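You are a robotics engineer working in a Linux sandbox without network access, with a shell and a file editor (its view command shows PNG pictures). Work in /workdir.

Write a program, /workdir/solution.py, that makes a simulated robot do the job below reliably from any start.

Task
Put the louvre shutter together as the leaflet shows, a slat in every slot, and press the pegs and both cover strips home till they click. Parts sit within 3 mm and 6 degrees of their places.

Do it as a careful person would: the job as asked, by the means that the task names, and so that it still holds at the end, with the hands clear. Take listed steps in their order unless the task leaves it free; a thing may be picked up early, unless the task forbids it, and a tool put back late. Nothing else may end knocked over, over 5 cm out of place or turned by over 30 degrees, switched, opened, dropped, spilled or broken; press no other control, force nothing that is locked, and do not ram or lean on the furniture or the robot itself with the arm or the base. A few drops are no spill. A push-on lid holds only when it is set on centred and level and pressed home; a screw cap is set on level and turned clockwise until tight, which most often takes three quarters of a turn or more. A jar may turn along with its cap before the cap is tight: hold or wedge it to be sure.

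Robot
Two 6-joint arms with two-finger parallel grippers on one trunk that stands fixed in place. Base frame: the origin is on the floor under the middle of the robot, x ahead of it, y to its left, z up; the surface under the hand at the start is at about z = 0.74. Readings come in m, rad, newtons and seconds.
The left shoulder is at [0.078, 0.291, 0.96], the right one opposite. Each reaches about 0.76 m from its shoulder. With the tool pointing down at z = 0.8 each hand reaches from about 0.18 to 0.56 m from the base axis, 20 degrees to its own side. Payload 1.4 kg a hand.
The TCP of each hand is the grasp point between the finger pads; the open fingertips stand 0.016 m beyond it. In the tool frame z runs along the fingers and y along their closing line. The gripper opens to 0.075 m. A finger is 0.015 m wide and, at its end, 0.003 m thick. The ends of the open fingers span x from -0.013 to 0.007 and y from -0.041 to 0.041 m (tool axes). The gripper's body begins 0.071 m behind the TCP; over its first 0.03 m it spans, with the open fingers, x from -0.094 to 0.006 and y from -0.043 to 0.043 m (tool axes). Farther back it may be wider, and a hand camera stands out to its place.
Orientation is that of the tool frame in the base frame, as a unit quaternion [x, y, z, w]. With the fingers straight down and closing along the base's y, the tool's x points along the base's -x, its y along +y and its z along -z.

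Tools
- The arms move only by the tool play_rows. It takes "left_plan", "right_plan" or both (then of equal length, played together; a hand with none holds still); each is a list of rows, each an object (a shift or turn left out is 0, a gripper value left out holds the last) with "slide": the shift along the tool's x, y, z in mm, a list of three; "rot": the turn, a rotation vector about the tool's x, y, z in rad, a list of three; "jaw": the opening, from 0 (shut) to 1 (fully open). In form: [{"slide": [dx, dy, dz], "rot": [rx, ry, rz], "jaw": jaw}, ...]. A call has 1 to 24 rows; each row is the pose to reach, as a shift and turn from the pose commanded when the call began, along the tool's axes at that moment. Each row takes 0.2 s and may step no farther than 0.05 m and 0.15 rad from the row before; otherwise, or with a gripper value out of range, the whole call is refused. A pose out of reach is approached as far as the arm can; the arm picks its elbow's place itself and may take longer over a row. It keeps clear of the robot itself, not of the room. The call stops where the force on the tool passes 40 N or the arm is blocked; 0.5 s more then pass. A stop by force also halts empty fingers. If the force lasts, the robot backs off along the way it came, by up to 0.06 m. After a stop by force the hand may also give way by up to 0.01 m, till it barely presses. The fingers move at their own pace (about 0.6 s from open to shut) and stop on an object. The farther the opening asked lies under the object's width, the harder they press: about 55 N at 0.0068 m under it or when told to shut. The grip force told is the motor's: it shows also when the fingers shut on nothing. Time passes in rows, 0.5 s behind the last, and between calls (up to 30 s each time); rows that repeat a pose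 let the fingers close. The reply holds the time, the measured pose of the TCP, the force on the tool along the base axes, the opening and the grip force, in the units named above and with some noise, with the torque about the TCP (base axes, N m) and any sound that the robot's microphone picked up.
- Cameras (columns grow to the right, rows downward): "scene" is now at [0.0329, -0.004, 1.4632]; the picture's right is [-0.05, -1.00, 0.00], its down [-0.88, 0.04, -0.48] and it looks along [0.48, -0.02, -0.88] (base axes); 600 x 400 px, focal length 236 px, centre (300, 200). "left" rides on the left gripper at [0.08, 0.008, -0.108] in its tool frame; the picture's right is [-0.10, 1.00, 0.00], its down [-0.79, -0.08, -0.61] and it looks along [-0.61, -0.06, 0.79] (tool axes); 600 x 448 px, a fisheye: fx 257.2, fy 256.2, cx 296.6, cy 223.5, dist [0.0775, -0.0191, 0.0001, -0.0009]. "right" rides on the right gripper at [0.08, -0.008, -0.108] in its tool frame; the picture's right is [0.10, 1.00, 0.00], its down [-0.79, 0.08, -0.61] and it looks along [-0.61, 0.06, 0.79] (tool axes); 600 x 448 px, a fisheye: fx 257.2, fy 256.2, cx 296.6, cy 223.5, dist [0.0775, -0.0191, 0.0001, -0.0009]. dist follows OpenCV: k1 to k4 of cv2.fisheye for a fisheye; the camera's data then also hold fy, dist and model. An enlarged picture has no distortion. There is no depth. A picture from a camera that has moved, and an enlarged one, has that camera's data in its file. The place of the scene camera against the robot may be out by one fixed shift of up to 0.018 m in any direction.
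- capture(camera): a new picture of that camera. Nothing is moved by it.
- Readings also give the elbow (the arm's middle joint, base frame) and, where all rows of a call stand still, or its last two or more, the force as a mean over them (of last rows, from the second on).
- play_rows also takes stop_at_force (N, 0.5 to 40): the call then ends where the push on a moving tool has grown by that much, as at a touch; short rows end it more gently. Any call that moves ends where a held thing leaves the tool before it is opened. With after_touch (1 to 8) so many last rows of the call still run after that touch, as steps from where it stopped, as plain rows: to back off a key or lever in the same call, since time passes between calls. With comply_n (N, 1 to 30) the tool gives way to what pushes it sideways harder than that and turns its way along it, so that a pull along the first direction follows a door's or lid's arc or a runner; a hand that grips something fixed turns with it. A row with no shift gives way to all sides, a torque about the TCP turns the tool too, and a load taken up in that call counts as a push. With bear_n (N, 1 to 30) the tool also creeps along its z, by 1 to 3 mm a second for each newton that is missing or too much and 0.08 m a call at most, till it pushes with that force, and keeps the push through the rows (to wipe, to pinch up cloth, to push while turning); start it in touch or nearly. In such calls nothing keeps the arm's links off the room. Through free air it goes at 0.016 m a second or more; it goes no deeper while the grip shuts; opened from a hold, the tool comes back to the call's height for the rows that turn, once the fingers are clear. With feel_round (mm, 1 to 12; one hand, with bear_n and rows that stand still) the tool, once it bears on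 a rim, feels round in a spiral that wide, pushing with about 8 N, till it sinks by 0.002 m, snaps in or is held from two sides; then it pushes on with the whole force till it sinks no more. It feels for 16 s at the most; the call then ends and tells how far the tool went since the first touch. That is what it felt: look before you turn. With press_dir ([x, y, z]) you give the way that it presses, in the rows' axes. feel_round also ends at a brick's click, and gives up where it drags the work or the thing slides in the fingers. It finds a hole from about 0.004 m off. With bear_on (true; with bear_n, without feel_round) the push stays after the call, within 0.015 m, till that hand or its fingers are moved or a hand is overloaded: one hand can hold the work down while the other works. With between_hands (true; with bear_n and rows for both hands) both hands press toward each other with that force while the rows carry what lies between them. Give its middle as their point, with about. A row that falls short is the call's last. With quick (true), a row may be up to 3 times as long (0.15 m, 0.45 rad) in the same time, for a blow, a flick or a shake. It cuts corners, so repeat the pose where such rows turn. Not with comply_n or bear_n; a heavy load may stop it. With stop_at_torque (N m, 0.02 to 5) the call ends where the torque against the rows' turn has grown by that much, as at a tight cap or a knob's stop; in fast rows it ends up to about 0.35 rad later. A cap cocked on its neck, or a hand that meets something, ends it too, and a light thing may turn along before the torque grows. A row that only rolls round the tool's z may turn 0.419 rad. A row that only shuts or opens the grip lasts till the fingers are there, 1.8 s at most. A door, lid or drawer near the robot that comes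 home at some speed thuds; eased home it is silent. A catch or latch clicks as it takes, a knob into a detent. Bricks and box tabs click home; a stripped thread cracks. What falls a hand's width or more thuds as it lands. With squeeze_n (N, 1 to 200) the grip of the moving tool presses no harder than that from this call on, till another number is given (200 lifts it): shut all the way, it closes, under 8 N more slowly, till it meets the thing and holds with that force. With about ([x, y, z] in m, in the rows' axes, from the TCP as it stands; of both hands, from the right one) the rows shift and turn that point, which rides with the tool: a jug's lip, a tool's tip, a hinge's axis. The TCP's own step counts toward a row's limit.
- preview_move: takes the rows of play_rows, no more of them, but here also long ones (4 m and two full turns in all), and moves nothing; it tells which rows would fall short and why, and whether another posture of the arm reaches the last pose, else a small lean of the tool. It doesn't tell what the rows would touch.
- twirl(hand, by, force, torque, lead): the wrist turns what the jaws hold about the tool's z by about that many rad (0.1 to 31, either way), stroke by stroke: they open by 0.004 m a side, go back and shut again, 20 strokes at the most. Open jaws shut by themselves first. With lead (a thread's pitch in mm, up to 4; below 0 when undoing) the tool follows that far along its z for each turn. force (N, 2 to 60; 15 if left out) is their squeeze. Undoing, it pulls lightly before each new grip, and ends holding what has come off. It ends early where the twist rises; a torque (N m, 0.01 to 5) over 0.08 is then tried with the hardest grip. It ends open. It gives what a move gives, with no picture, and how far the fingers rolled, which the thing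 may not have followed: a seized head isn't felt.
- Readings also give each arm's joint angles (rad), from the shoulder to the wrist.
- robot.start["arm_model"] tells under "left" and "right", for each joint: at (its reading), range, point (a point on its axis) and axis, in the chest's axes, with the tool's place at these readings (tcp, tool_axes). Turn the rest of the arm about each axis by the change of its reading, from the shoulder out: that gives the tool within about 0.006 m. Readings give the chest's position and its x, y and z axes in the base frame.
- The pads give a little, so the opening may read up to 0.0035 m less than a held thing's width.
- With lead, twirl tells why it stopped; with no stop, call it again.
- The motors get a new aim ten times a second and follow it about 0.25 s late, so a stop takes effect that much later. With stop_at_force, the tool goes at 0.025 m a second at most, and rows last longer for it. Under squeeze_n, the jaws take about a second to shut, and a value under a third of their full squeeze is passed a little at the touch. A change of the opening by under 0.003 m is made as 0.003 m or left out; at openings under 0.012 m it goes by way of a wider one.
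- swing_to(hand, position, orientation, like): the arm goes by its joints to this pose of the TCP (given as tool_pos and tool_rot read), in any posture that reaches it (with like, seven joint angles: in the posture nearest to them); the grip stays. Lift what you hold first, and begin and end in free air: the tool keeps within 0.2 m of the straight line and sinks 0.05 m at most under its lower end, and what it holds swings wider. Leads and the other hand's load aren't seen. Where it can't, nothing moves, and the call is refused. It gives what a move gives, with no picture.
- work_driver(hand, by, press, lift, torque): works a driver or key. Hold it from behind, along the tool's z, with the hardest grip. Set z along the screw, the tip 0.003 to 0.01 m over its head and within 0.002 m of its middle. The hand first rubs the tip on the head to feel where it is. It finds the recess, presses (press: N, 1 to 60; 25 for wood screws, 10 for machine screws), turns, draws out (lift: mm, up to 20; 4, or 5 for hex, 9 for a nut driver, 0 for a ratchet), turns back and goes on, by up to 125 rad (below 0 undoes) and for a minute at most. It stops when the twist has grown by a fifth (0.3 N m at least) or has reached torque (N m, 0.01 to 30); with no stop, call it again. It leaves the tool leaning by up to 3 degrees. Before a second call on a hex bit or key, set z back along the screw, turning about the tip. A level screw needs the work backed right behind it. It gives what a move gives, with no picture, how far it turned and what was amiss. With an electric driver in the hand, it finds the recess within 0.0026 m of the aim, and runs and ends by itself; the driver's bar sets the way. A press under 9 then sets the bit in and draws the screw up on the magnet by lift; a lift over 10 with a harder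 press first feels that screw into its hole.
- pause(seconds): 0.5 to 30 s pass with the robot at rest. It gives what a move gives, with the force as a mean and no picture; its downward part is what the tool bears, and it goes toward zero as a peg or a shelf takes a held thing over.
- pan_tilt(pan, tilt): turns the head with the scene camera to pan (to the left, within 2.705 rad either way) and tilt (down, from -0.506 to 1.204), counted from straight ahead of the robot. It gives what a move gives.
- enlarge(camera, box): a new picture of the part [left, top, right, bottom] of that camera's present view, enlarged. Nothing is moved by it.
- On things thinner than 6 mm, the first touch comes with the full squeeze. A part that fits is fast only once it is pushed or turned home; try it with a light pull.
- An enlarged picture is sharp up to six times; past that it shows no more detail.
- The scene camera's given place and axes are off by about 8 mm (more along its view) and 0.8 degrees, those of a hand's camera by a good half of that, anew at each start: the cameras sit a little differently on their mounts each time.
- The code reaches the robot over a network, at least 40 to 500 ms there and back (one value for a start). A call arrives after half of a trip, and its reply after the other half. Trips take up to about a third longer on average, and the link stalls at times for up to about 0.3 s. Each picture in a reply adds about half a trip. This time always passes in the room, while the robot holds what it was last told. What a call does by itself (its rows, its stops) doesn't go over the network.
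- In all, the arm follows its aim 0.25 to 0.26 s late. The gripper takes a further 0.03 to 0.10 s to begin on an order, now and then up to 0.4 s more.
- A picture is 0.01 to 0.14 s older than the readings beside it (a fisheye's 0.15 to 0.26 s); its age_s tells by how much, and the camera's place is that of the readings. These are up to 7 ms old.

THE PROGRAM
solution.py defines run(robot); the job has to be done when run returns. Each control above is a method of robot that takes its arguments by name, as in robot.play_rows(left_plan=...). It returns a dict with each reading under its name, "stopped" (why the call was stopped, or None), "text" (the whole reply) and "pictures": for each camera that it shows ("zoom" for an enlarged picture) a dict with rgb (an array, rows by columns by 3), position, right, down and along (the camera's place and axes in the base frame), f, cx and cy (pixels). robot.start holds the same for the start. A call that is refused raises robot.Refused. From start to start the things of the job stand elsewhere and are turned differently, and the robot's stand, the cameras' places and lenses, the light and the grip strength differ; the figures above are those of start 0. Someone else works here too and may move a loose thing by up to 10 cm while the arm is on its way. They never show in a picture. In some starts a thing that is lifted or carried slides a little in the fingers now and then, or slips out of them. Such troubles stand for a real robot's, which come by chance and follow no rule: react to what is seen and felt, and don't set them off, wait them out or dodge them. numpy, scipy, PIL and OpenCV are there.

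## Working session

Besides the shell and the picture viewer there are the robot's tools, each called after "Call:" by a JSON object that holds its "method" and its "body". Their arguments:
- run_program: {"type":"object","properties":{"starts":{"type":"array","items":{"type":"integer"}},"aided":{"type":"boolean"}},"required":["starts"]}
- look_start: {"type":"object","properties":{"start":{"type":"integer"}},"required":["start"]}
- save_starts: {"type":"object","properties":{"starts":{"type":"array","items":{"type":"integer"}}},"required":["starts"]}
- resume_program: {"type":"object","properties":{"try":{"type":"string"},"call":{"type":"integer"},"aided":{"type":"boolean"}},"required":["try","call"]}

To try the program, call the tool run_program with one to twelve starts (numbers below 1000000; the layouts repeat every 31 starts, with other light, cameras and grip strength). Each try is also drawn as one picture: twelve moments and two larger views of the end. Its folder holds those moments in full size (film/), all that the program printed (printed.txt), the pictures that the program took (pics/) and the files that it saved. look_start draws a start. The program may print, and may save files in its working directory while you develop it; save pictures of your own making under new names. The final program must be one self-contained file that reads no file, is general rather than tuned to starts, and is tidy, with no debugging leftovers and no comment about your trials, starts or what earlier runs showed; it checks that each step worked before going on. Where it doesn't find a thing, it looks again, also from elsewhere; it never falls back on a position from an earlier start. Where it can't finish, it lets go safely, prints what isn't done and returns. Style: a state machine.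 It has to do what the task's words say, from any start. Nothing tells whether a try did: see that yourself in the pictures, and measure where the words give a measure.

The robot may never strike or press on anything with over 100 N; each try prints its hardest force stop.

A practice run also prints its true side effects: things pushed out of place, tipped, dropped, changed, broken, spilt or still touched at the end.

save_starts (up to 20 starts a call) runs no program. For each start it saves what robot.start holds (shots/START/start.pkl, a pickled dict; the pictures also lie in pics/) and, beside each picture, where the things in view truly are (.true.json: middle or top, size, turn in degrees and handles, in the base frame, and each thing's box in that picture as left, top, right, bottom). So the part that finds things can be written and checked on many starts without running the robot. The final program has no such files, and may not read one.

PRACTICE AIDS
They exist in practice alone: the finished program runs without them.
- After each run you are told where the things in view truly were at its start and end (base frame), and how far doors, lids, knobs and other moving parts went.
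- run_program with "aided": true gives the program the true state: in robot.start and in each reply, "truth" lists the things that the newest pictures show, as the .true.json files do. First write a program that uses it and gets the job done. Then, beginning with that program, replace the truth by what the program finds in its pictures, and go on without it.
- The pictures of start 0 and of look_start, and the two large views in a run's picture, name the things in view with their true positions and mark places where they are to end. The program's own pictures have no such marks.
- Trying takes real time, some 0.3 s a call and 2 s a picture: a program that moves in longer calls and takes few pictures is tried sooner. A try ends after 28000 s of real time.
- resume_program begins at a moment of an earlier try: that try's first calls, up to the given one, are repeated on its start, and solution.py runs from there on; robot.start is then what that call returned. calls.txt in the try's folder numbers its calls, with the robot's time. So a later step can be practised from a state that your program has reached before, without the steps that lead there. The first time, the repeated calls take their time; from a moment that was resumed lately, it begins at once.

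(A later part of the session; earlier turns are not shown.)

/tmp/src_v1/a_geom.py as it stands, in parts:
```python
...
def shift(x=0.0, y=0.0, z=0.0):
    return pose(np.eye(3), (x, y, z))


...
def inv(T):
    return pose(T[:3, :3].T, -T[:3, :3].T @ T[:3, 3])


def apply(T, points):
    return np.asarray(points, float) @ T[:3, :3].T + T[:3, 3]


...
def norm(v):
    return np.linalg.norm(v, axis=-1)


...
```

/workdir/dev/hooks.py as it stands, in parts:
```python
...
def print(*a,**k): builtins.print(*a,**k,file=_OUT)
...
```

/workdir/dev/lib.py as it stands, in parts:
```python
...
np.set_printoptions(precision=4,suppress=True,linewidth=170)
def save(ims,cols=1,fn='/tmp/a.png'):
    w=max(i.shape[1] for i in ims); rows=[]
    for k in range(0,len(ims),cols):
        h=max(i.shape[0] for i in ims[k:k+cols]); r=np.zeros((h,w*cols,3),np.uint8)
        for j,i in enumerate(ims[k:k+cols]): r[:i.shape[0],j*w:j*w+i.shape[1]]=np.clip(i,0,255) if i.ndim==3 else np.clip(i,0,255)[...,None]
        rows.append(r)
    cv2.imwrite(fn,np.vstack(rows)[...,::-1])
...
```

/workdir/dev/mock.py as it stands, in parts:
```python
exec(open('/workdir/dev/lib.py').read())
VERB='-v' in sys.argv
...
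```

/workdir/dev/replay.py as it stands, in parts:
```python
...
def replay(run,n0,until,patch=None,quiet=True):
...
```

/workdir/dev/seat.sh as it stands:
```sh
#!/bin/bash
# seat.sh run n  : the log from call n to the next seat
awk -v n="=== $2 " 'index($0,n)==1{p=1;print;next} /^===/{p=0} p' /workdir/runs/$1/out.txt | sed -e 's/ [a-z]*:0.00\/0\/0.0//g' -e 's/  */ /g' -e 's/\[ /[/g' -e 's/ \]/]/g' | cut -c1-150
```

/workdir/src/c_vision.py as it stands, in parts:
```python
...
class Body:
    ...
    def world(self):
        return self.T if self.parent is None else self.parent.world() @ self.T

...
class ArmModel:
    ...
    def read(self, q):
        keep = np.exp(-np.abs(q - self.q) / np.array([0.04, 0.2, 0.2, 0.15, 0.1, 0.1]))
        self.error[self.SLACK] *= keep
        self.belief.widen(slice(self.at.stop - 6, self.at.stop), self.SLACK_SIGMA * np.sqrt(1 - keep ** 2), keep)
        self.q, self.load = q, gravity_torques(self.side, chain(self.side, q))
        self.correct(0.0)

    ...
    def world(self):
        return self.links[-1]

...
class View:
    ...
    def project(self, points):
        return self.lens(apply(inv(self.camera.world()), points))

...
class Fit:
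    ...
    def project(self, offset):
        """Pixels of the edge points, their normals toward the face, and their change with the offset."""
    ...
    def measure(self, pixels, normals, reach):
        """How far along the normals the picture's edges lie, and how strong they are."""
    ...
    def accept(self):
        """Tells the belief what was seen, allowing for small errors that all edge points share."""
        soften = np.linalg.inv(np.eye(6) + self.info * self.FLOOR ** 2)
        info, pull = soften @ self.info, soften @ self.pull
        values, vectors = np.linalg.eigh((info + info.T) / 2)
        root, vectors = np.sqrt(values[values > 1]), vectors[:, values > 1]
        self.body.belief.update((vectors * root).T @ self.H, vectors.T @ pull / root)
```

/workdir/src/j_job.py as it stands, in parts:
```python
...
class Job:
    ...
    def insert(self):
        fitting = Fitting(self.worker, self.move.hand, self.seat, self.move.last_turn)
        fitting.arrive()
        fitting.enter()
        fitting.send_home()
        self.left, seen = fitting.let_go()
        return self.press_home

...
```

View /workdir/runs/032_start5/film.png

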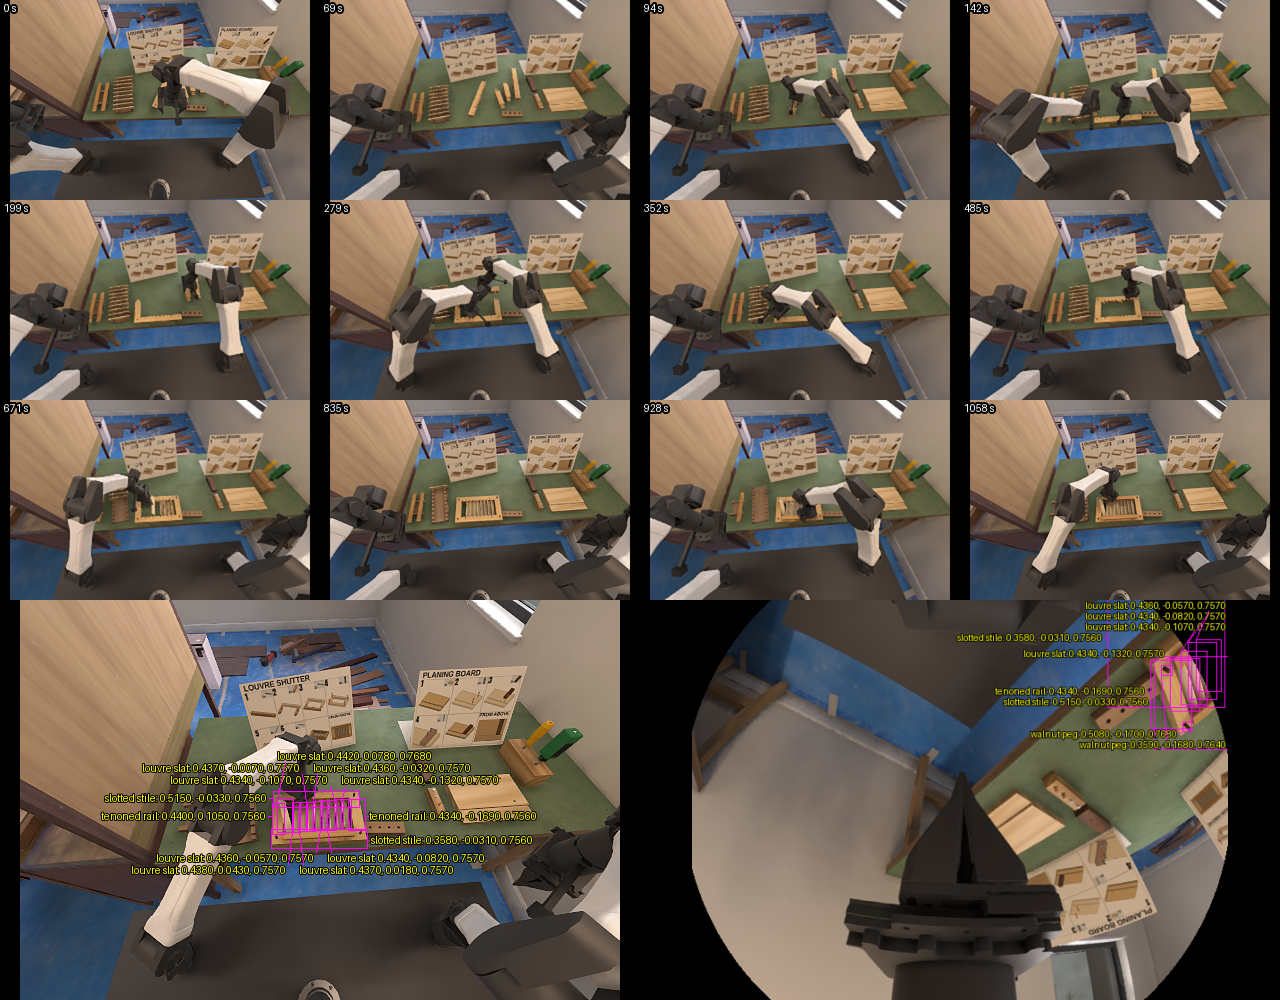

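```bash
cd /workdir; cat > dev/sl1.py <<'E'
import sys; sys.path.insert(0,'/workdir/dev')
from replay import *
import numpy as np,glob,re
run=sys.argv[1]
def patch(G,j):
    np.set_printoptions(formatter={'float':lambda v:f'{v:5.1f}'},linewidth=220)
    W=G['Worker']; old=W.look; A,B=j.kit.stiles; inv,apply,shift=G['inv'],G['apply'],G['shift']
    def show(tag,hand):
        seat=j.seat; part=hand.held
        if seat.name!='slat' or not part: return
        o=[]
        for st,U in ((A,A.world()@seat.local),(B,B.world()@shift(y=0.156)@seat.local)):
            e=apply(inv(U)@part.world(),[(s*0.067,0,-0.016) for s in(-1,1)]); e=e[np.argmax(e[:,0]*(1 if st is A else -1))]
            near=np.linalg.norm(apply(U,e)-hand.camera.world()[:3,3])<0.17
            o.append(f"{'near' if near else 'far '} back {(abs(e[0])-0.068)*1e3:5.1f} up {e[1]*1e3:5.1f} togo {(e[2]+0.016)*1e3:5.1f}")
        print(G['NCALL'][0],tag,hand.name[0],j.kit.seats.index(seat),' | '.join(o),hand.force)
    def look(self,hand,parts,around=None):
        r=old(self,hand,parts,around)
        if A in parts: show('look ',hand)
        return r
    W.look=look
    def say(h,*tag):
        if tag[0] in('slide',): show(tag[0],h)
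    G['say']=say
txt=open(f'/workdir/runs/{run}/out.txt').read()
n0=int(sys.argv[2])
try: replay(run,n0,n0+int(sys.argv[3]),patch)
except KeyError: pass
E
python3 dev/sl1.py 032_start19 253 160
```

```text
263 look  l 8 near back   2.1 up  19.6 togo  70.2 | far  back  -5.2 up  20.9 togo  69.1 [ -0.3   0.7   0.9]
265 look  l 8 near back  -0.4 up  -4.5 togo  42.8 | far  back  -2.6 up  -3.8 togo  41.3 [ -0.8   0.7   0.9]
266 slide l 8 near back  -3.6 up   3.1 togo  33.1 | far  back   0.5 up   4.0 togo  32.0 [ -0.2   2.2   2.0]
267 slide l 8 near back  -3.6 up   5.1 togo  31.5 | far  back   0.6 up   6.5 togo  30.7 [ -0.3   2.2   2.4]
268 slide l 8 near back  -2.4 up   7.3 togo  29.1 | far  back  -0.6 up   8.5 togo  28.6 [ -2.2   2.2   1.9]
269 slide l 8 near back  -5.8 up  14.1 togo  23.5 | far  back   2.8 up  15.3 togo  22.9 [ -0.7   1.1   3.4]
270 slide l 8 near back  -5.3 up  14.7 togo  22.5 | far  back   2.3 up  16.5 togo  23.2 [  0.0   1.9   3.4]
294 look  l 9 near back  -0.4 up  14.4 togo  70.6 | far  back  -2.8 up  15.0 togo  69.0 [ -1.0   0.6   0.3]
296 look  l 9 near back  -1.2 up  -2.4 togo  41.6 | far  back  -1.9 up  -2.3 togo  40.8 [ -0.5   1.0  -0.5]
297 slide l 9 near back  -2.1 up   3.9 togo  32.2 | far  back  -1.0 up   3.9 togo  31.4 [ -0.1   1.0   0.2]
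298 slide l 9 near back  -2.9 up   5.6 togo  30.7 | far  back  -0.2 up   6.7 togo  30.4 [  0.9   0.3   1.3]
299 slide l 9 near back  -1.9 up   6.4 togo  29.9 | far  back  -1.1 up   7.7 togo  29.2 [  0.4   0.8   2.9]
300 slide l 9 near back  -4.3 up  13.8 togo  23.9 | far  back   1.3 up  14.8 togo  22.6 [ -0.7   1.6   2.6]
301 slide l 9 near back  -4.4 up  13.4 togo  23.4 | far  back   1.5 up  14.6 togo  22.3 [ -0.1   2.2   4.0]
325 look  l 10 near back   4.3 up  13.1 togo  69.1 | far  back  -7.4 up  14.0 togo  67.7 [ -1.2   0.4  -0.8]
327 look  l 10 near back  -1.2 up  -1.1 togo  42.8 | far  back  -1.9 up   0.3 togo  41.5 [ -0.6   1.2   1.1]
328 slide l 10 near back  -2.5 up  -0.3 togo  30.0 | far  back  -0.5 up   0.4 togo  28.5 [ -1.1   0.9   0.1]
329 slide l 10 near back  -2.7 up  -0.5 togo  15.6 | far  back  -0.3 up   0.3 togo  14.2 [ -0.8   1.2  -0.1]
330 slide l 10 near back  -1.2 up  -0.6 togo   0.9 | far  back  -1.7 up   0.0 togo  -0.9 [ -0.5   1.0   0.3]
343 look  l 11 near back   0.0 up  14.0 togo  68.1 | far  back  -3.3 up  15.6 togo  68.5 [  0.0   0.8   0.3]
345 look  l 11 near back  -1.9 up  -2.4 togo  40.5 | far  back  -1.3 up  -1.8 togo  41.1 [ -1.0   0.0  -0.4]
346 slide l 11 near back  -3.1 up   3.7 togo  31.9 | far  back  -0.0 up   4.0 togo  32.5 [ -1.2   3.0   3.0]
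347 slide l 11 near back  -2.9 up   4.4 togo  31.5 | far  back  -0.2 up   5.0 togo  32.0 [ -1.8   4.1   4.3]
348 look  l 11 near back  -3.1 up   4.3 togo  31.6 | far  back  -0.1 up   5.0 togo  32.4 [ -1.8   4.1   4.3]
351 look  l 11 near back  -1.6 up  -1.0 togo  42.4 | far  back  -1.6 up   0.0 togo  43.2 [  0.0   0.7   0.0]
352 slide l 11 near back  -2.6 up   3.5 togo  32.1 | far  back  -0.5 up   3.8 togo  32.4 [ -1.0   3.0   1.7]
353 slide l 11 near back  -2.8 up   4.8 togo  31.1 | far  back  -0.3 up   5.5 togo  31.5 [ -1.5   3.8   4.8]
354 slide l 11 near back  -2.8 up   5.0 togo  31.0 | far  back  -0.3 up   6.0 togo  31.3 [ -1.4   4.6   4.4]
355 look  l 11 near back  -2.5 up   4.7 togo  31.1 | far  back  -0.6 up   6.0 togo  31.2 [ -1.4   4.6   4.4]
358 look  l 11 near back  -1.3 up   0.6 togo  42.8 | far  back  -1.9 up   1.8 togo  43.5 [  0.5   0.2   0.0]
359 slide l 11 near back  -0.1 up   4.0 togo  31.8 | far  back  -3.0 up   4.3 togo  32.3 [ -0.9   1.1   1.8]
360 slide l 11 near back  -0.2 up   4.7 togo  31.2 | far  back  -2.9 up   5.1 togo  31.1 [ -2.5   5.1   6.5]
361 slide l 11 near back  -0.6 up   5.7 togo  30.9 | far  back  -2.5 up   6.3 togo  30.7 [ -1.3   2.9   3.6]
362 look  l 11 near back  -0.4 up   5.1 togo  31.0 | far  back  -2.7 up   5.8 togo  31.1 [ -1.3   2.9   3.6]
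365 look  l 11 near back  -3.4 up  -3.0 togo  42.0 | far  back   0.2 up  -1.6 togo  41.8 [  0.1   1.2   0.3]
366 slide l 11 near back  -4.2 up   0.0 togo  27.5 | far  back   1.1 up   1.6 togo  27.6 [ -0.2   0.2  -0.3]
367 slide l 11 near back  -4.6 up   0.4 togo  13.7 | far  back   1.5 up   2.0 togo  14.1 [ -0.3   1.0   0.2]
368 slide l 11 near back  -4.5 up   0.8 togo  -0.2 | far  back   1.5 up   2.0 togo  -0.1 [  1.0   0.9   0.2]
381 look  l 12 near back  -2.1 up  12.7 togo  66.8 | far  back  -1.3 up  13.8 togo  67.3 [ -0.3  -0.8  -0.2]
383 look  l 12 near back  -1.8 up  -0.5 togo  42.0 | far  back  -1.4 up   0.2 togo  42.6 [ -0.1   0.0   0.5]
384 slide l 12 near back  -1.6 up   4.9 togo  32.0 | far  back  -1.6 up   4.7 togo  31.7 [ -1.1   1.3   1.5]
385 slide l 12 near back  -1.6 up   6.1 togo  31.4 | far  back  -1.6 up   6.1 togo  31.0 [ -0.9   2.4   4.4]
386 slide l 12 near back  -1.6 up   6.2 togo  31.1 | far  back  -1.6 up   6.8 togo  30.7 [ -1.1   3.4   4.8]
387 look  l 12 near back  -2.1 up   5.6 togo  31.3 | far  back  -1.1 up   5.9 togo  31.0 [ -1.1   3.4   4.8]
390 look  l 12 near back  -1.1 up  -0.1 togo  43.0 | far  back  -2.1 up   0.4 togo  41.6 [ -0.1   1.0   1.1]
391 slide l 12 near back  -2.3 up   4.1 togo  32.9 | far  back  -0.9 up   3.5 togo  31.1 [ -0.4   1.4   2.9]
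392 slide l 12 near back  -2.4 up   4.5 togo  32.5 | far  back  -0.8 up   3.8 togo  30.9 [  0.0   3.2   3.6]
393 look  l 12 near back  -2.2 up   4.3 togo  32.1 | far  back  -0.9 up   3.6 togo  31.3 [  0.0   3.2   3.6]
396 look  l 12 near back   0.9 up  -1.3 togo  42.0 | far  back  -4.1 up  -1.2 togo  40.6 [ -1.0   0.9  -0.7]
397 slide l 12 near back  -0.2 up   3.7 togo  32.8 | far  back  -3.0 up   2.8 togo  31.1 [  0.3   2.1   1.4]
398 slide l 12 near back  -0.2 up   4.0 togo  32.7 | far  back  -3.0 up   3.2 togo  30.8 [ -0.5   2.5   2.3]
399 look  l 12 near back  -0.1 up   3.9 togo  32.6 | far  back  -3.1 up   3.2 togo  30.7 [ -0.5   2.5   2.3]
402 look  l 12 near back  -3.3 up  -0.9 togo  43.0 | far  back   0.1 up  -0.2 togo  42.1 [ -0.7   1.0   0.6]
403 slide l 12 near back  -3.5 up   0.5 togo  29.2 | far  back   0.4 up   1.3 togo  28.4 [ -1.7   0.6   0.4]
404 slide l 12 near back  -3.6 up   0.8 togo  14.9 | far  back   0.5 up   2.2 togo  14.8 [  0.0   0.3  -0.1]
405 slide l 12 near back  -3.8 up   0.4 togo  -0.0 | far  back   0.8 up   1.8 togo   0.1 [ -0.8   0.8   0.6]
```

```bash
cd /workdir; cat > dev/sl2.py <<'E'
import sys; sys.path.insert(0,'/workdir/dev')
from replay import *
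import numpy as np,cv2
run=sys.argv[1]; n0=int(sys.argv[2]); want=[int(a) for a in sys.argv[3:]]
ims=[]
def patch(G,j):
    C=G['Cell']; oldsee=C.see; cur={}
    def see(self,view,body,least=0.55):
        n=G['NCALL'][0]
        fit=self.fit(view,body)
        if fit.score>=least: fit.accept()
        if n in want:
            sc=2
            if n not in cur: cur[n]=cv2.resize(np.uint8(view.rgb),None,fx=sc,fy=sc,interpolation=cv2.INTER_CUBIC); ims.append(cur[n])
            if len(fit.edges):
                px,nn,J=fit.project(fit.offset); w,s=fit.measure(px,nn,3)
                for u,a,b in zip(px,w,s): cv2.circle(cur[n],tuple(np.round((u+.5)*sc-.5).astype(int).tolist()),1,(0,255,0) if b>0 and abs(a)<1 else (255,0,0),-1)
            print(n,body.name,round(fit.score,2),fit.count,np.round(fit.offset*1e3,1),'sig',np.round(np.sqrt(np.diag(np.linalg.inv(np.linalg.inv(fit.cov)+fit.info)))*1e3,1))
        return fit.score>=least or (None if fit.count<30 else False)
    C.see=see
replay(run,n0,max(want),patch)
cv2.imwrite('/tmp/a.png',np.vstack(ims)[...,::-1])
E
python3 dev/sl2.py 032_start19 334 345
```

```text
345 slat 0.7 85 [-0.  -0.1  0.1 -1.7 -2.4  0.2] sig [ 0.3  0.1  1.2  3.3 25.1  2.7]
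345 stile 0.94 203 [ 0.2 -0.4  0.4  0.4 -0.3  1.2] sig [0.1 0.  0.1 1.9 0.9 0.5]
345 stile 0.74 147 [-0.1 -0.   0.2 -1.2  0.5 -0.3] sig [0.1 0.1 0.1 1.5 0.7 0.9]
345 rail 0.27 99 [-0.1  0.2  0.1  0.5 -0.3  0.8] sig [0.2 0.1 0.2 1.6 1.9 1.2]
345 rail 0.54 74 [ 0.  -0.  -0.   0.1 -0.3  0. ] sig [0.2 0.1 0.2 1.4 1.7 1.2]
```

View /tmp/a.png

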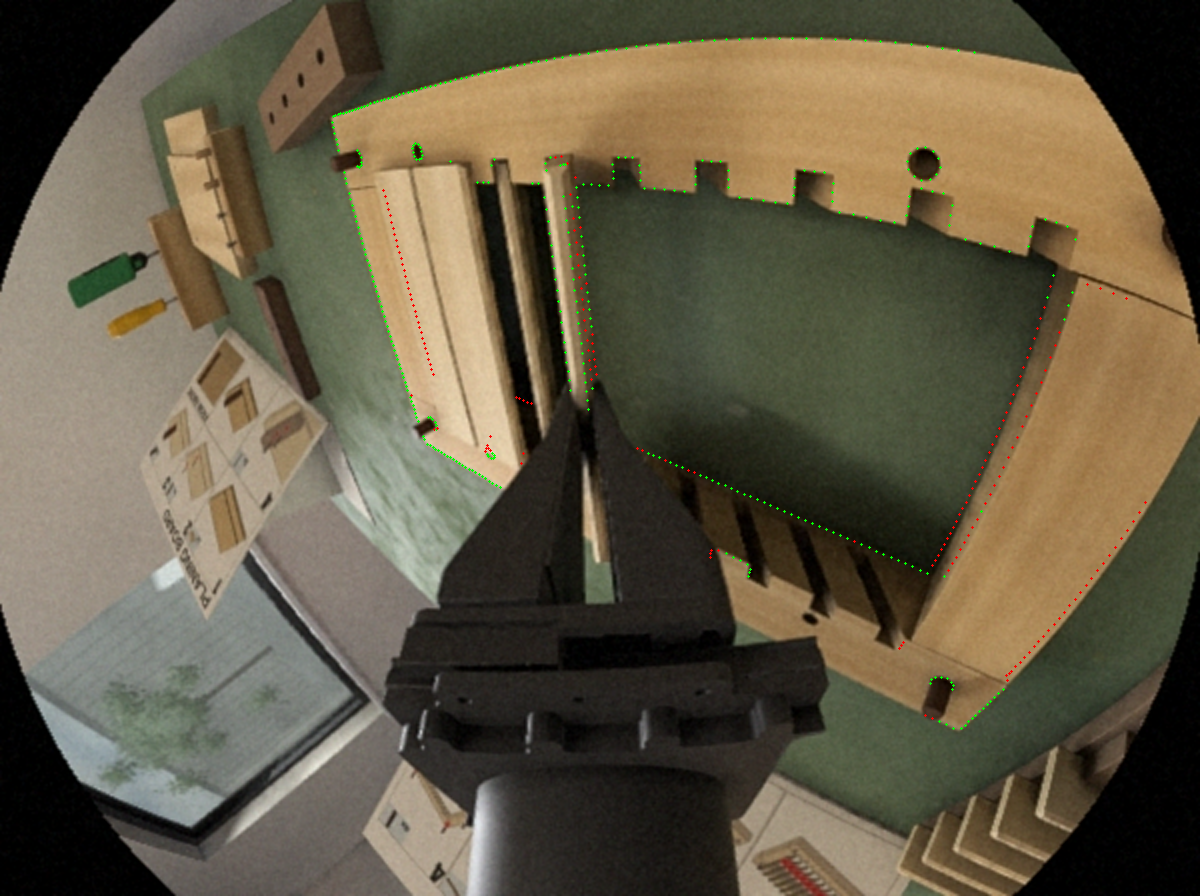

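```bash
cd /workdir; dev/seat.sh 032_start5 492 | tail -22; dev/seat.sh 032_start4 505 | tail -20;  dev/seat.sh 032_start7 437 | tail -18; dev/seat.sh 032_start4 364 | tail -22
```

```text
494 l look slat:0.82/161/2.0
496 l look slat:0.80/161/1.4
497 l at grasp [0.5 -0.3 -1.2 0.4 -0.7 4.5] F [-1.8 -0.7 1.1] w 21.8
502 l look slat:0.74/87/1.9 stile:0.95/178/1.9 stile:0.80/220/1.4 rail:0.96/77/0.3 rail:0.92/103/0.3
504 l look slat:0.59/94/1.3 stile:0.91/172/0.9 stile:0.90/179/0.3 rail:0.97/77/0.1 rail:0.78/70/0.2
504 l ready [0.6 1.3 -1.7 -3.6 3. 2.5] F [-0.7 0.4 0.] w 5.0
505 l slide 0.0 34.7 [-0.5 -1. 0.6 0.1 0.1 3.4] F [-1.1 1.6 1.6] w 5.0
506 l slide 2.1 31.1 [-2.1 -2.6 0.1 0.3 0.3 14.1] F [-2.4 1.3 3.9] w 5.0
507 l slide 2.5 30.1 [-2.2 -3.2 0.6 0.5 0.5 18.] F [-0.4 1.7 3.] w 5.0
508 l slide 2.5 28.4 [-1.3 -3.9 0.8 14.5 -0.9 18.5] F [-0.9 3. 5.] w 5.0
509 l slide 0.0 28.4 [-2.1 -3.5 1. 18.4 -4.9 15.] F [-1.7 3.8 4.9] w 5.0
510 l slide 3.5 28.5 [-2.3 -3.4 1. 18.8 -5.1 16.] F [-1. 3.9 4.9] w 5.0
511 l slide 3.5 28.8 [-2.6 -3.3 1.1 17. -6.1 16.4] F [-1.3 2.9 5.2] w 5.0
515 l look stile:0.95/166/3.1 stile:0.89/176/0.4 rail:0.94/78/0.1 rail:0.91/86/0.1 slat:0.36/163/1.4
 seated slat 28.8 [0.4 -0. 28.5 -0. 1.9 -2.3]
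517 l look stile:0.96/170/0.4 stile:0.83/216/0.5 rail:0.97/77/0.1 rail:0.91/72/0.1 slat:0.47/91/16.7
520 l tamped 2 17.0 [2. -1.4 -17. -5.5 6.2 2.5] F [-0.6 0.3 0.8] w 0.0
521 l tamped 3 16.4 [1.9 -1.4 -16.4 -5.4 5.3 -7.4] F [-0.3 1.9 2.5] w 0.0
522 l tamped 4 16.2 [1.8 -1.2 -16.2 -4.5 5. -8.] F [-2. 3. 4.1] w 0.0
523 l tamped 4 16.4 [1.6 -1.2 -16.4 -4.3 4.4 -9.2] F [-0.3 4.2 4.5] w 0.0
526 l look stile:0.96/171/1.1 stile:0.87/195/0.4 rail:0.97/78/0.1 rail:0.93/102/0.1 slat:0.39/118/13.3
 to go 28.9
509 l look slat:0.82/161/0.6
510 l at grasp [-0.5 0.4 0.1 -7.6 -1.6 -2.3] F [-0.6 1. 0.1] w 22.0
515 l look slat:0.48/98/1.5 stile:0.97/184/1.8 stile:0.85/207/0.9 rail:0.97/78/0.2 rail:0.95/104/0.2
517 l look slat:0.75/99/1.0 stile:0.97/156/0.5 stile:0.90/146/0.5 rail:0.97/78/0.1 rail:0.78/94/0.2
517 l ready [0.8 -0.2 -0.2 0.3 -37.4 1.2] F [-0.4 1. 0.8] w 5.1
518 l slide 0.0 30.6 [-0.6 -0.9 0.4 -0.4 -0.2 9.2] F [-0.2 0.8 0.3] w 5.1
519 l slide 0.3 29.1 [-1.1 -1.1 0.5 -0.2 -2. 5.9] F [0.2 0.3 0.5] w 5.1
520 l slide 0.0 24.9 [-1.6 -0.4 0.4 -0.1 -1. 3.4] F [-2.4 1.4 2.4] w 5.1
521 l slide 2.0 24.4 [-1.7 -0.8 0.5 3.2 -2.6 8.3] F [-0.8 1.8 2.6] w 5.1
522 l slide 3.5 22.9 [-1.7 -2. 0.8 5.9 -6.3 17.8] F [0. 3.3 3.3] w 5.1
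523 l slide 3.5 22.5 [-1.7 -2. 0.8 5.8 -6.3 21.] F [-2.8 2.8 3.5] w 5.1
527 l look stile:0.98/158/1.1 stile:0.92/146/0.1 rail:0.96/79/0.1 rail:0.94/71/0.2 slat:0.34/117/2.5
 seated slat 22.5 [0.5 -0. 22.2 -0. 2.7 -3.2]
529 l look stile:0.97/179/1.1 stile:0.87/193/0.4 rail:0.97/78/0.2 rail:0.95/79/0.1 slat:0.52/136/16.7
532 l tamped 2 17.8 [0.2 -1.2 -17.8 0. 4.1 2.4] F [-2.2 1.2 1.6] w 0.0
533 l tamped 3 18.1 [-0.2 -1. -18.1 0.9 2. -2.7] F [1.1 3.3 4.1] w 0.0
534 l tamped 4 18.2 [-0.1 -1. -18.2 2. 4.6 -5.2] F [-1.1 3.3 3.8] w 0.0
535 l tamped 4 18.1 [-0.1 -1. -18.1 1.9 4.7 -5.2] F [-0.4 2.7 3.9] w 0.0
538 l look stile:0.98/171/0.7 stile:0.91/164/0.3 rail:0.98/78/0.3 rail:0.96/96/0.1 slat:0.37/115/7.2
 to go 22.7
449 l look slat:0.76/102/0.6 stile:0.96/167/0.8 stile:0.87/142/0.4 rail:0.94/42/0.1 rail:0.74/95/0.3
449 l ready [-2.4 -1.7 -0.9 -0. -10.2 0.] F [-0.9 0.4 -0.5] w 4.9
450 l slide 0.0 36.3 [-2.8 -4.4 1.1 -0. -10. 0.1] F [-2. 2. 2.8] w 4.9
451 l slide 2.5 35.8 [-2.7 -4.4 1.1 -0. -10.1 0.1] F [0. 2.8 4.1] w 4.9
452 l look slat:0.75/87/0.5 stile:0.96/157/1.2 stile:0.80/141/0.5 rail:0.94/42/0.0 rail:0.62/96/0.5
455 l look slat:0.77/87/0.5 stile:0.95/166/0.4 stile:0.82/139/0.5 rail:0.94/42/0.0 rail:0.67/95/0.5
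455 l ready [-0.8 -1.8 -1.8 0.9 -4.3 0.3] F [0.2 -0.1 -0.1] w 4.9
456 l slide 0.0 29.7 [-0.8 -1. 0.6 1. -1.6 1.4] F [-0.5 1.1 -0.2] w 4.9
457 l slide 0.0 20.9 [-1.1 -0.8 0.6 0.4 -0.6 0.] F [-0.9 2.4 0.9] w 4.9
461 l look stile:0.96/147/0.5 stile:0.82/146/0.5 rail:0.95/42/0.1 rail:0.81/93/0.6 slat:0.39/111/18.4
 seated slat 20.9 [0.1 0.1 20.6 -0. 0.6 -0.7]
463 l look stile:0.95/171/0.2 stile:0.78/180/0.8 rail:0.96/42/0.0 rail:0.80/73/0.2 slat:0.63/119/19.2
466 l tamped 2 0.4 [-0.6 -1. -0.4 1.6 -1.2 -5.9] F [0.2 2.7 3.6] w 0.0
467 l tamped 3 0.4 [-0.6 -0.9 -0.4 2.2 -1. -2.4] F [-1.6 3.5 4.6] w 0.0
468 l tamped 4 0.1 [-0.4 -0.9 -0.1 2.2 -0.3 -4.2] F [1.6 4.6 4.9] w 0.0
469 l tamped 4 0.2 [-0.5 -1. -0.2 2.4 -0.6 -4.2] F [0.4 3.5 4.5] w 0.0
472 l look stile:0.96/150/0.8 stile:0.81/148/0.5 rail:0.93/43/0.0 rail:0.81/93/0.5 slat:0.36/93/3.2
 to go 1.8
=== 364 t=787.3 wall=1734 seat 11 left slat True 1.2 roll 0.0 held [0.5 0. 21.] pitch -0.0
366 l look slat:0.90/93/0.6 slat:0.83/151/0.3 slat:0.87/161/0.2
368 l look slat:0.66/161/0.5
369 l at grasp [-1.9 2.4 0.2 0.1 -4.6 7.6] F [1.3 0. 0.1] w 19.8
373 l look slat:0.84/98/1.0 stile:0.97/188/1.1 stile:0.86/284/1.2 rail:0.99/75/0.2 rail:0.93/94/0.2
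375 l look slat:0.81/86/0.3 stile:0.95/165/0.7 stile:0.84/172/0.5 rail:0.98/75/0.1 rail:0.93/68/0.1
375 l ready [-0.4 -0.1 0.2 -0. -2.2 0.] F [-0.3 0.2 -0.3] w 5.1
376 l slide 0.0 31.6 [0.9 -2. 0.4 0.2 -0.1 -4.4] F [-0.8 1.8 0.5] w 5.1
377 l slide 1.4 30.2 [0.7 -2.1 0.2 0.5 -0.1 -11.8] F [-1. 0.7 2.6] w 5.1
378 l slide 2.2 29.4 [0.7 -2.8 0.1 0.7 -0.2 -15.9] F [0.7 1.9 2.4] w 5.1
379 l slide 0.0 26.3 [-0.4 -3.2 0.4 1.2 -0.5 -26.2] F [-0.6 2.9 2.6] w 5.1
380 l slide 3.5 26.0 [0.2 -3.4 0.6 5.7 -0.4 -20.1] F [0.3 2.2 4.2] w 5.1
384 l look stile:0.96/170/1.2 stile:0.85/164/0.7 rail:0.99/75/0.1 rail:0.94/71/0.2 slat:0.58/112/1.9
 seated slat 26.0 [0.5 0.3 24.1 -3.4 1.7 40.6]
386 l look stile:0.96/208/0.4 stile:0.85/264/0.8 rail:0.99/74/0.1 rail:0.94/94/0.1 slat:0.31/94/4.5
389 l tamped 2 16.5 [-2.3 0.5 -16.5 -0.7 0.2 -0.5] F [-0.7 1.9 1.6] w 0.0
390 l tamped 3 16.0 [-2.5 -0.3 -16. 2.1 -1.7 0.3] F [-2.4 3.6 3.3] w 0.0
391 l tamped 4 16.0 [-2.7 -0.1 -16. 2.8 -2.2 -2.] F [-0.8 3.7 3.8] w 0.0
392 l tamped 4 15.9 [-2.7 -0.1 -15.9 2.7 -2.1 -1.8] F [-0.2 4.4 3.7] w 0.0
395 l look stile:0.97/176/0.8 stile:0.85/222/0.8 rail:0.99/75/0.2 rail:0.94/90/0.2 slat:0.55/115/2.8
 to go 27.2
```

```bash
cd /workdir; nproc; dev/seat.sh 032_start0 106 | tail -22; dev/seat.sh 032_start0 142 | head -40
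```

```text
2
111 r look rail:0.91/194/0.9
112 r at grasp [-0.1 0.2 -1. -4. -4. -0.3] F [-0.1 0.3 0.3] w 47.7
116 r look rail:0.90/135/1.4 stile:0.96/198/1.1 rail:0.92/154/0.9
brace 0.9 [25.2 4.5 32.]
118 l look stile:0.88/407/3.6 rail:0.98/86/0.0
[121] SHORT ["rm can: row 7 (row 7: the arm would meet the robot's body; short by 0.011 m and 0.035 rad)"]
121 l braced [0.5 3.8 0.2 -16.7 7.3 -3.1] F [0. 0.9 15.8] w 0.0
124 r look rail:0.83/157/0.1 stile:0.97/108/0.3 rail:0.83/89/0.2
125 l look rail:0.75/124/3.1 stile:0.92/390/0.6 rail:0.98/53/0.3
125 r ready [-3.1 0.2 -0.2 -0.1 -0. 2.9] F [1.2 -0.4 -0.2] w 35.2
126 r slide 0.6 21.2 [0. -0.1 -0.2 0. 0. 0.] F [1.7 0.2 1.8] w 35.2
127 r slide 0.9 16.1 [0. -0. -0.4 0. 0. 0.] F [1.7 1.2 0.6] w 35.2
128 r look rail:0.85/122/0.0 stile:0.96/149/0.3 rail:0.75/104/0.2
129 l look rail:0.76/88/0.4 stile:0.93/380/0.2 rail:0.98/53/0.1
130 r slide 0.6 2.2 [0. 0.3 0.2 0. 0. 0.] F [2.6 0.7 0.6] w 35.2
131 r slide 0.8 0.5 [-0.1 0.2 -0.4 0. 0. 0.] F [2.1 0.6 0.9] w 35.2
132 r look rail:0.88/75/0.0 stile:0.90/228/0.3 rail:0.79/116/0.2
133 l look rail:0.80/63/0.2 stile:0.92/374/0.1 rail:0.97/53/0.1
134 r squared [12.4 -0.6 -0.4 -0. 30. 11.] F [3.6 0. -1.4] w 35.2
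141 r look stile:0.93/183/6.3 rail:0.93/116/1.6 rail:0.74/134/1.7
142 l look stile:0.87/380/2.5 rail:0.83/112/1.3 rail:0.59/71/0.8
 seated rail 0.0 [-0.2 1. -0.3 -4.1 1.8 19.7]
=== 142 t=294.3 wall=821 seat 3 right stile True 2.5 roll 0.0 held [-30. 0. 8.] pitch -0.0
145 r look stile:0.96/282/2.2
147 r look stile:0.97/233/0.3
148 r at grasp [-0.9 1.4 -0.9 0.6 2. -5.5] F [0.4 -0.2 0.7] w 48.4
152 r look stile:0.86/138/0.9 stile:0.90/332/2.1 rail:0.54/89/0.5 rail:0.50/32/0.3
brace 2.0 [117. 5. 33.]
154 l look stile:0.92/115/2.4 rail:0.54/119/1.4 rail:0.33/177/0.9
157 l braced [-1.3 -2.4 0.1 -5. 7.1 -4.9] F [0. -0.4 20.4] w 0.0
160 r look stile:0.87/141/0.1 stile:0.81/233/1.1 rail:0.73/75/1.3
161 l look stile:0.79/235/4.8 stile:0.95/87/0.9 rail:0.31/39/0.2 rail:0.29/128/0.8
161 r ready [3. -2.3 0.9 0. -0. 5.8] F [1.5 1. -1.8] w 35.6
162 r slide 0.8 28.2 [1.6 1.4 -0.3 16.1 0.1 7.3] F [4.5 2.2 -0.1] w 35.6
163 r slide 2.1 27.9 [2.1 1.8 -0.5 32.2 0.1 9.3] F [4.9 1.2 1.4] w 35.6
164 r slide 3.4 26.8 [0.8 1.3 -0.1 6.7 0. 7.2] F [4.5 0.9 1.2] w 35.6
165 r slide 3.6 27.0 [1.2 1.3 -0.1 11. 0.1 7.1] F [5.6 1.9 1.7] w 35.6
166 r slide 4.8 27.0 [1.5 1.7 -0.1 9.5 0.1 9.4] F [5. 0.1 0.6] w 35.6
167 r slide 5.0 27.1 [2. 1.8 -0.2 11. 0.1 10.3] F [6. 1.8 1.2] w 35.6
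168 r look stile:0.85/141/0.0 stile:0.87/218/3.0 rail:0.57/85/1.8
169 l look stile:0.82/238/0.7 stile:0.97/84/0.2 rail:0.30/38/0.2 rail:0.30/122/0.9
172 r look stile:0.86/139/0.2 stile:0.79/232/1.9 rail:0.63/77/0.6
173 l look stile:0.82/240/1.0 stile:0.96/87/0.6 rail:0.12/39/0.1 rail:0.30/125/0.9
173 r ready [2.3 -0.7 0.4 3.6 0. 2.8] F [1.8 0.7 -0.5] w 35.6
174 r slide 0.8 27.9 [1.1 1.3 -0.8 32.2 0.1 6.4] F [4. 0.6 1.] w 35.6
175 r slide 2.2 27.5 [1. 1.2 -0.7 24.2 0.1 6.1] F [4.4 1.3 1.1] w 35.6
176 r slide 3.4 26.9 [0.6 0.9 -0.3 10.5 0. 4.8] F [1.6 0.1 0.7] w 35.6
177 r slide 4.6 27.0 [0.7 1.3 -0.2 6.4 0. 7.2] F [4. -1.3 1.3] w 35.6
178 r slide 5.0 27.1 [1. 1.5 -0.2 7.3 0. 8.5] F [6.1 0.8 3.2] w 35.6
179 r look stile:0.86/141/0.1 stile:0.85/226/2.9 rail:0.73/84/1.3
180 l look stile:0.84/239/0.5 stile:0.96/84/0.3 rail:0.18/37/0.1 rail:0.32/122/0.7
183 r look stile:0.84/141/0.2 stile:0.84/234/1.9 rail:0.73/67/0.5
184 l look stile:0.82/236/1.2 stile:0.96/85/0.4 rail:0.16/38/0.1 rail:0.29/124/0.8
184 r ready [3.1 0.2 0. 6.4 0. 0.] F [0.8 -0.2 -0.7] w 35.6
185 r slide 0.8 28.5 [2. 1.5 -1. 38.1 0.1 7.5] F [3.9 1.6 1.5] w 35.6
186 r slide 2.3 26.8 [0.5 0.4 -0.3 9.1 0. 1.8] F [3.5 -0.4 1.] w 35.6
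187 r slide 2.5 27.4 [1. 0.8 -0.6 15.2 0. 4.] F [5.5 2.6 1.6] w 35.6
188 r slide 3.7 27.4 [1.1 1.1 -0.1 9.1 0. 6.1] F [4.2 -1.1 2.2] w 35.6
189 r slide 4.9 27.1 [1.4 1.1 -0.1 6.9 0. 6.1] F [3.6 -1. 0.8] w 35.6
190 r slide 5.0 27.4 [1.9 1.5 -0.1 8.2 0. 8.5] F [5.2 0.8 1.7] w 35.6
191 r look stile:0.83/141/0.1 stile:0.84/226/2.7 rail:0.65/86/1.3
192 l look stile:0.85/237/0.4 stile:0.96/84/0.2 rail:0.24/37/0.1 rail:0.31/122/0.8
```

```bash
cd /workdir; python3 dev/sl2.py 032_start0 142 160 161; python3 -c "
import cv2,numpy as np
a=cv2.imread('/tmp/a.png'); h=a.shape[0]//2
cv2.imwrite('/tmp/a.png',cv2.resize(np.hstack([a[:h],a[h:]]),None,fx=.75,fy=.75,interpolation=cv2.INTER_AREA))"; dev/seat.sh 032_start0 68 | tail -12
```

```text
160 stile 0.87 141 [-0.  -0.1 -0.  -0.6  0.2  0.2] sig [0.1 0.1 0.2 6.9 1.7 0.6]
160 stile 0.81 233 [ 0.2  1.1  0.2  2.3  1.5 -1.5] sig [0.3 0.5 0.3 2.9 1.8 3.1]
160 rail 0.73 75 [ 0.8  1.   0.3 -3.5  0.3  7.7] sig [0.2 0.1 0.4 3.5 3.1 1.8]
160 rail 0.0 0 [0. 0. 0. 0. 0. 0.] sig [0.5 0.3 0.4 3.  3.1 2.7]
161 stile 0.79 235 [-2.4  2.7 -3.2 10.5 -0.3 -5.9] sig [0.3 0.4 0.2 4.4 1.6 2.4]
161 stile 0.95 87 [-0.8 -0.4  0.2  0.8  0.3  0.6] sig [0.2 0.2 0.3 2.6 2.1 1.6]
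161 rail 0.31 39 [-0.  -0.   0.2 -0.6  0.2 -0.1] sig [0.4 0.3 0.4 3.8 3.4 2.2]
161 rail 0.29 128 [ 0.1  0.5 -0.7 -2.7  2.6  1.7] sig [0.3 0.2 0.3 2.9 2.8 2.2]
90 l look rail:0.93/79/0.0 stile:0.92/252/1.4
91 r look rail:0.74/107/0.9 stile:0.87/404/0.3
92 l slide 0.6 10.0 [0.1 -0.6 -0.9 0. -19.8 -2.6] F [2.8 0.1 1.5] w 35.4
93 l slide 1.9 1.5 [-0.1 -0.1 -0.2 -0. -1.5 -0.] F [1.2 1. 2.1] w 35.4
94 l slide 2.3 1.1 [-0. -0.3 -0.4 -0. -8. -0.] F [2.5 0.3 0.8] w 35.4
95 l slide 3.5 0.1 [-0.1 0. -0.6 -0. -3.4 -0.] F [3.2 0.8 1.1] w 35.4
96 l look rail:0.97/40/0.1 stile:0.93/260/0.2
97 r look rail:0.65/81/0.2 stile:0.86/399/0.1
98 l squared [5.1 -0.2 0.8 0. 0. 0.] F [6.5 1.9 0.8] w 35.4
105 l look stile:0.92/308/3.0 rail:0.94/117/1.3
106 r look stile:0.82/411/0.2 rail:0.69/120/0.5
 seated rail 0.0 [-0.4 -1. -0.1 2.6 -0.7 -16.8]
```

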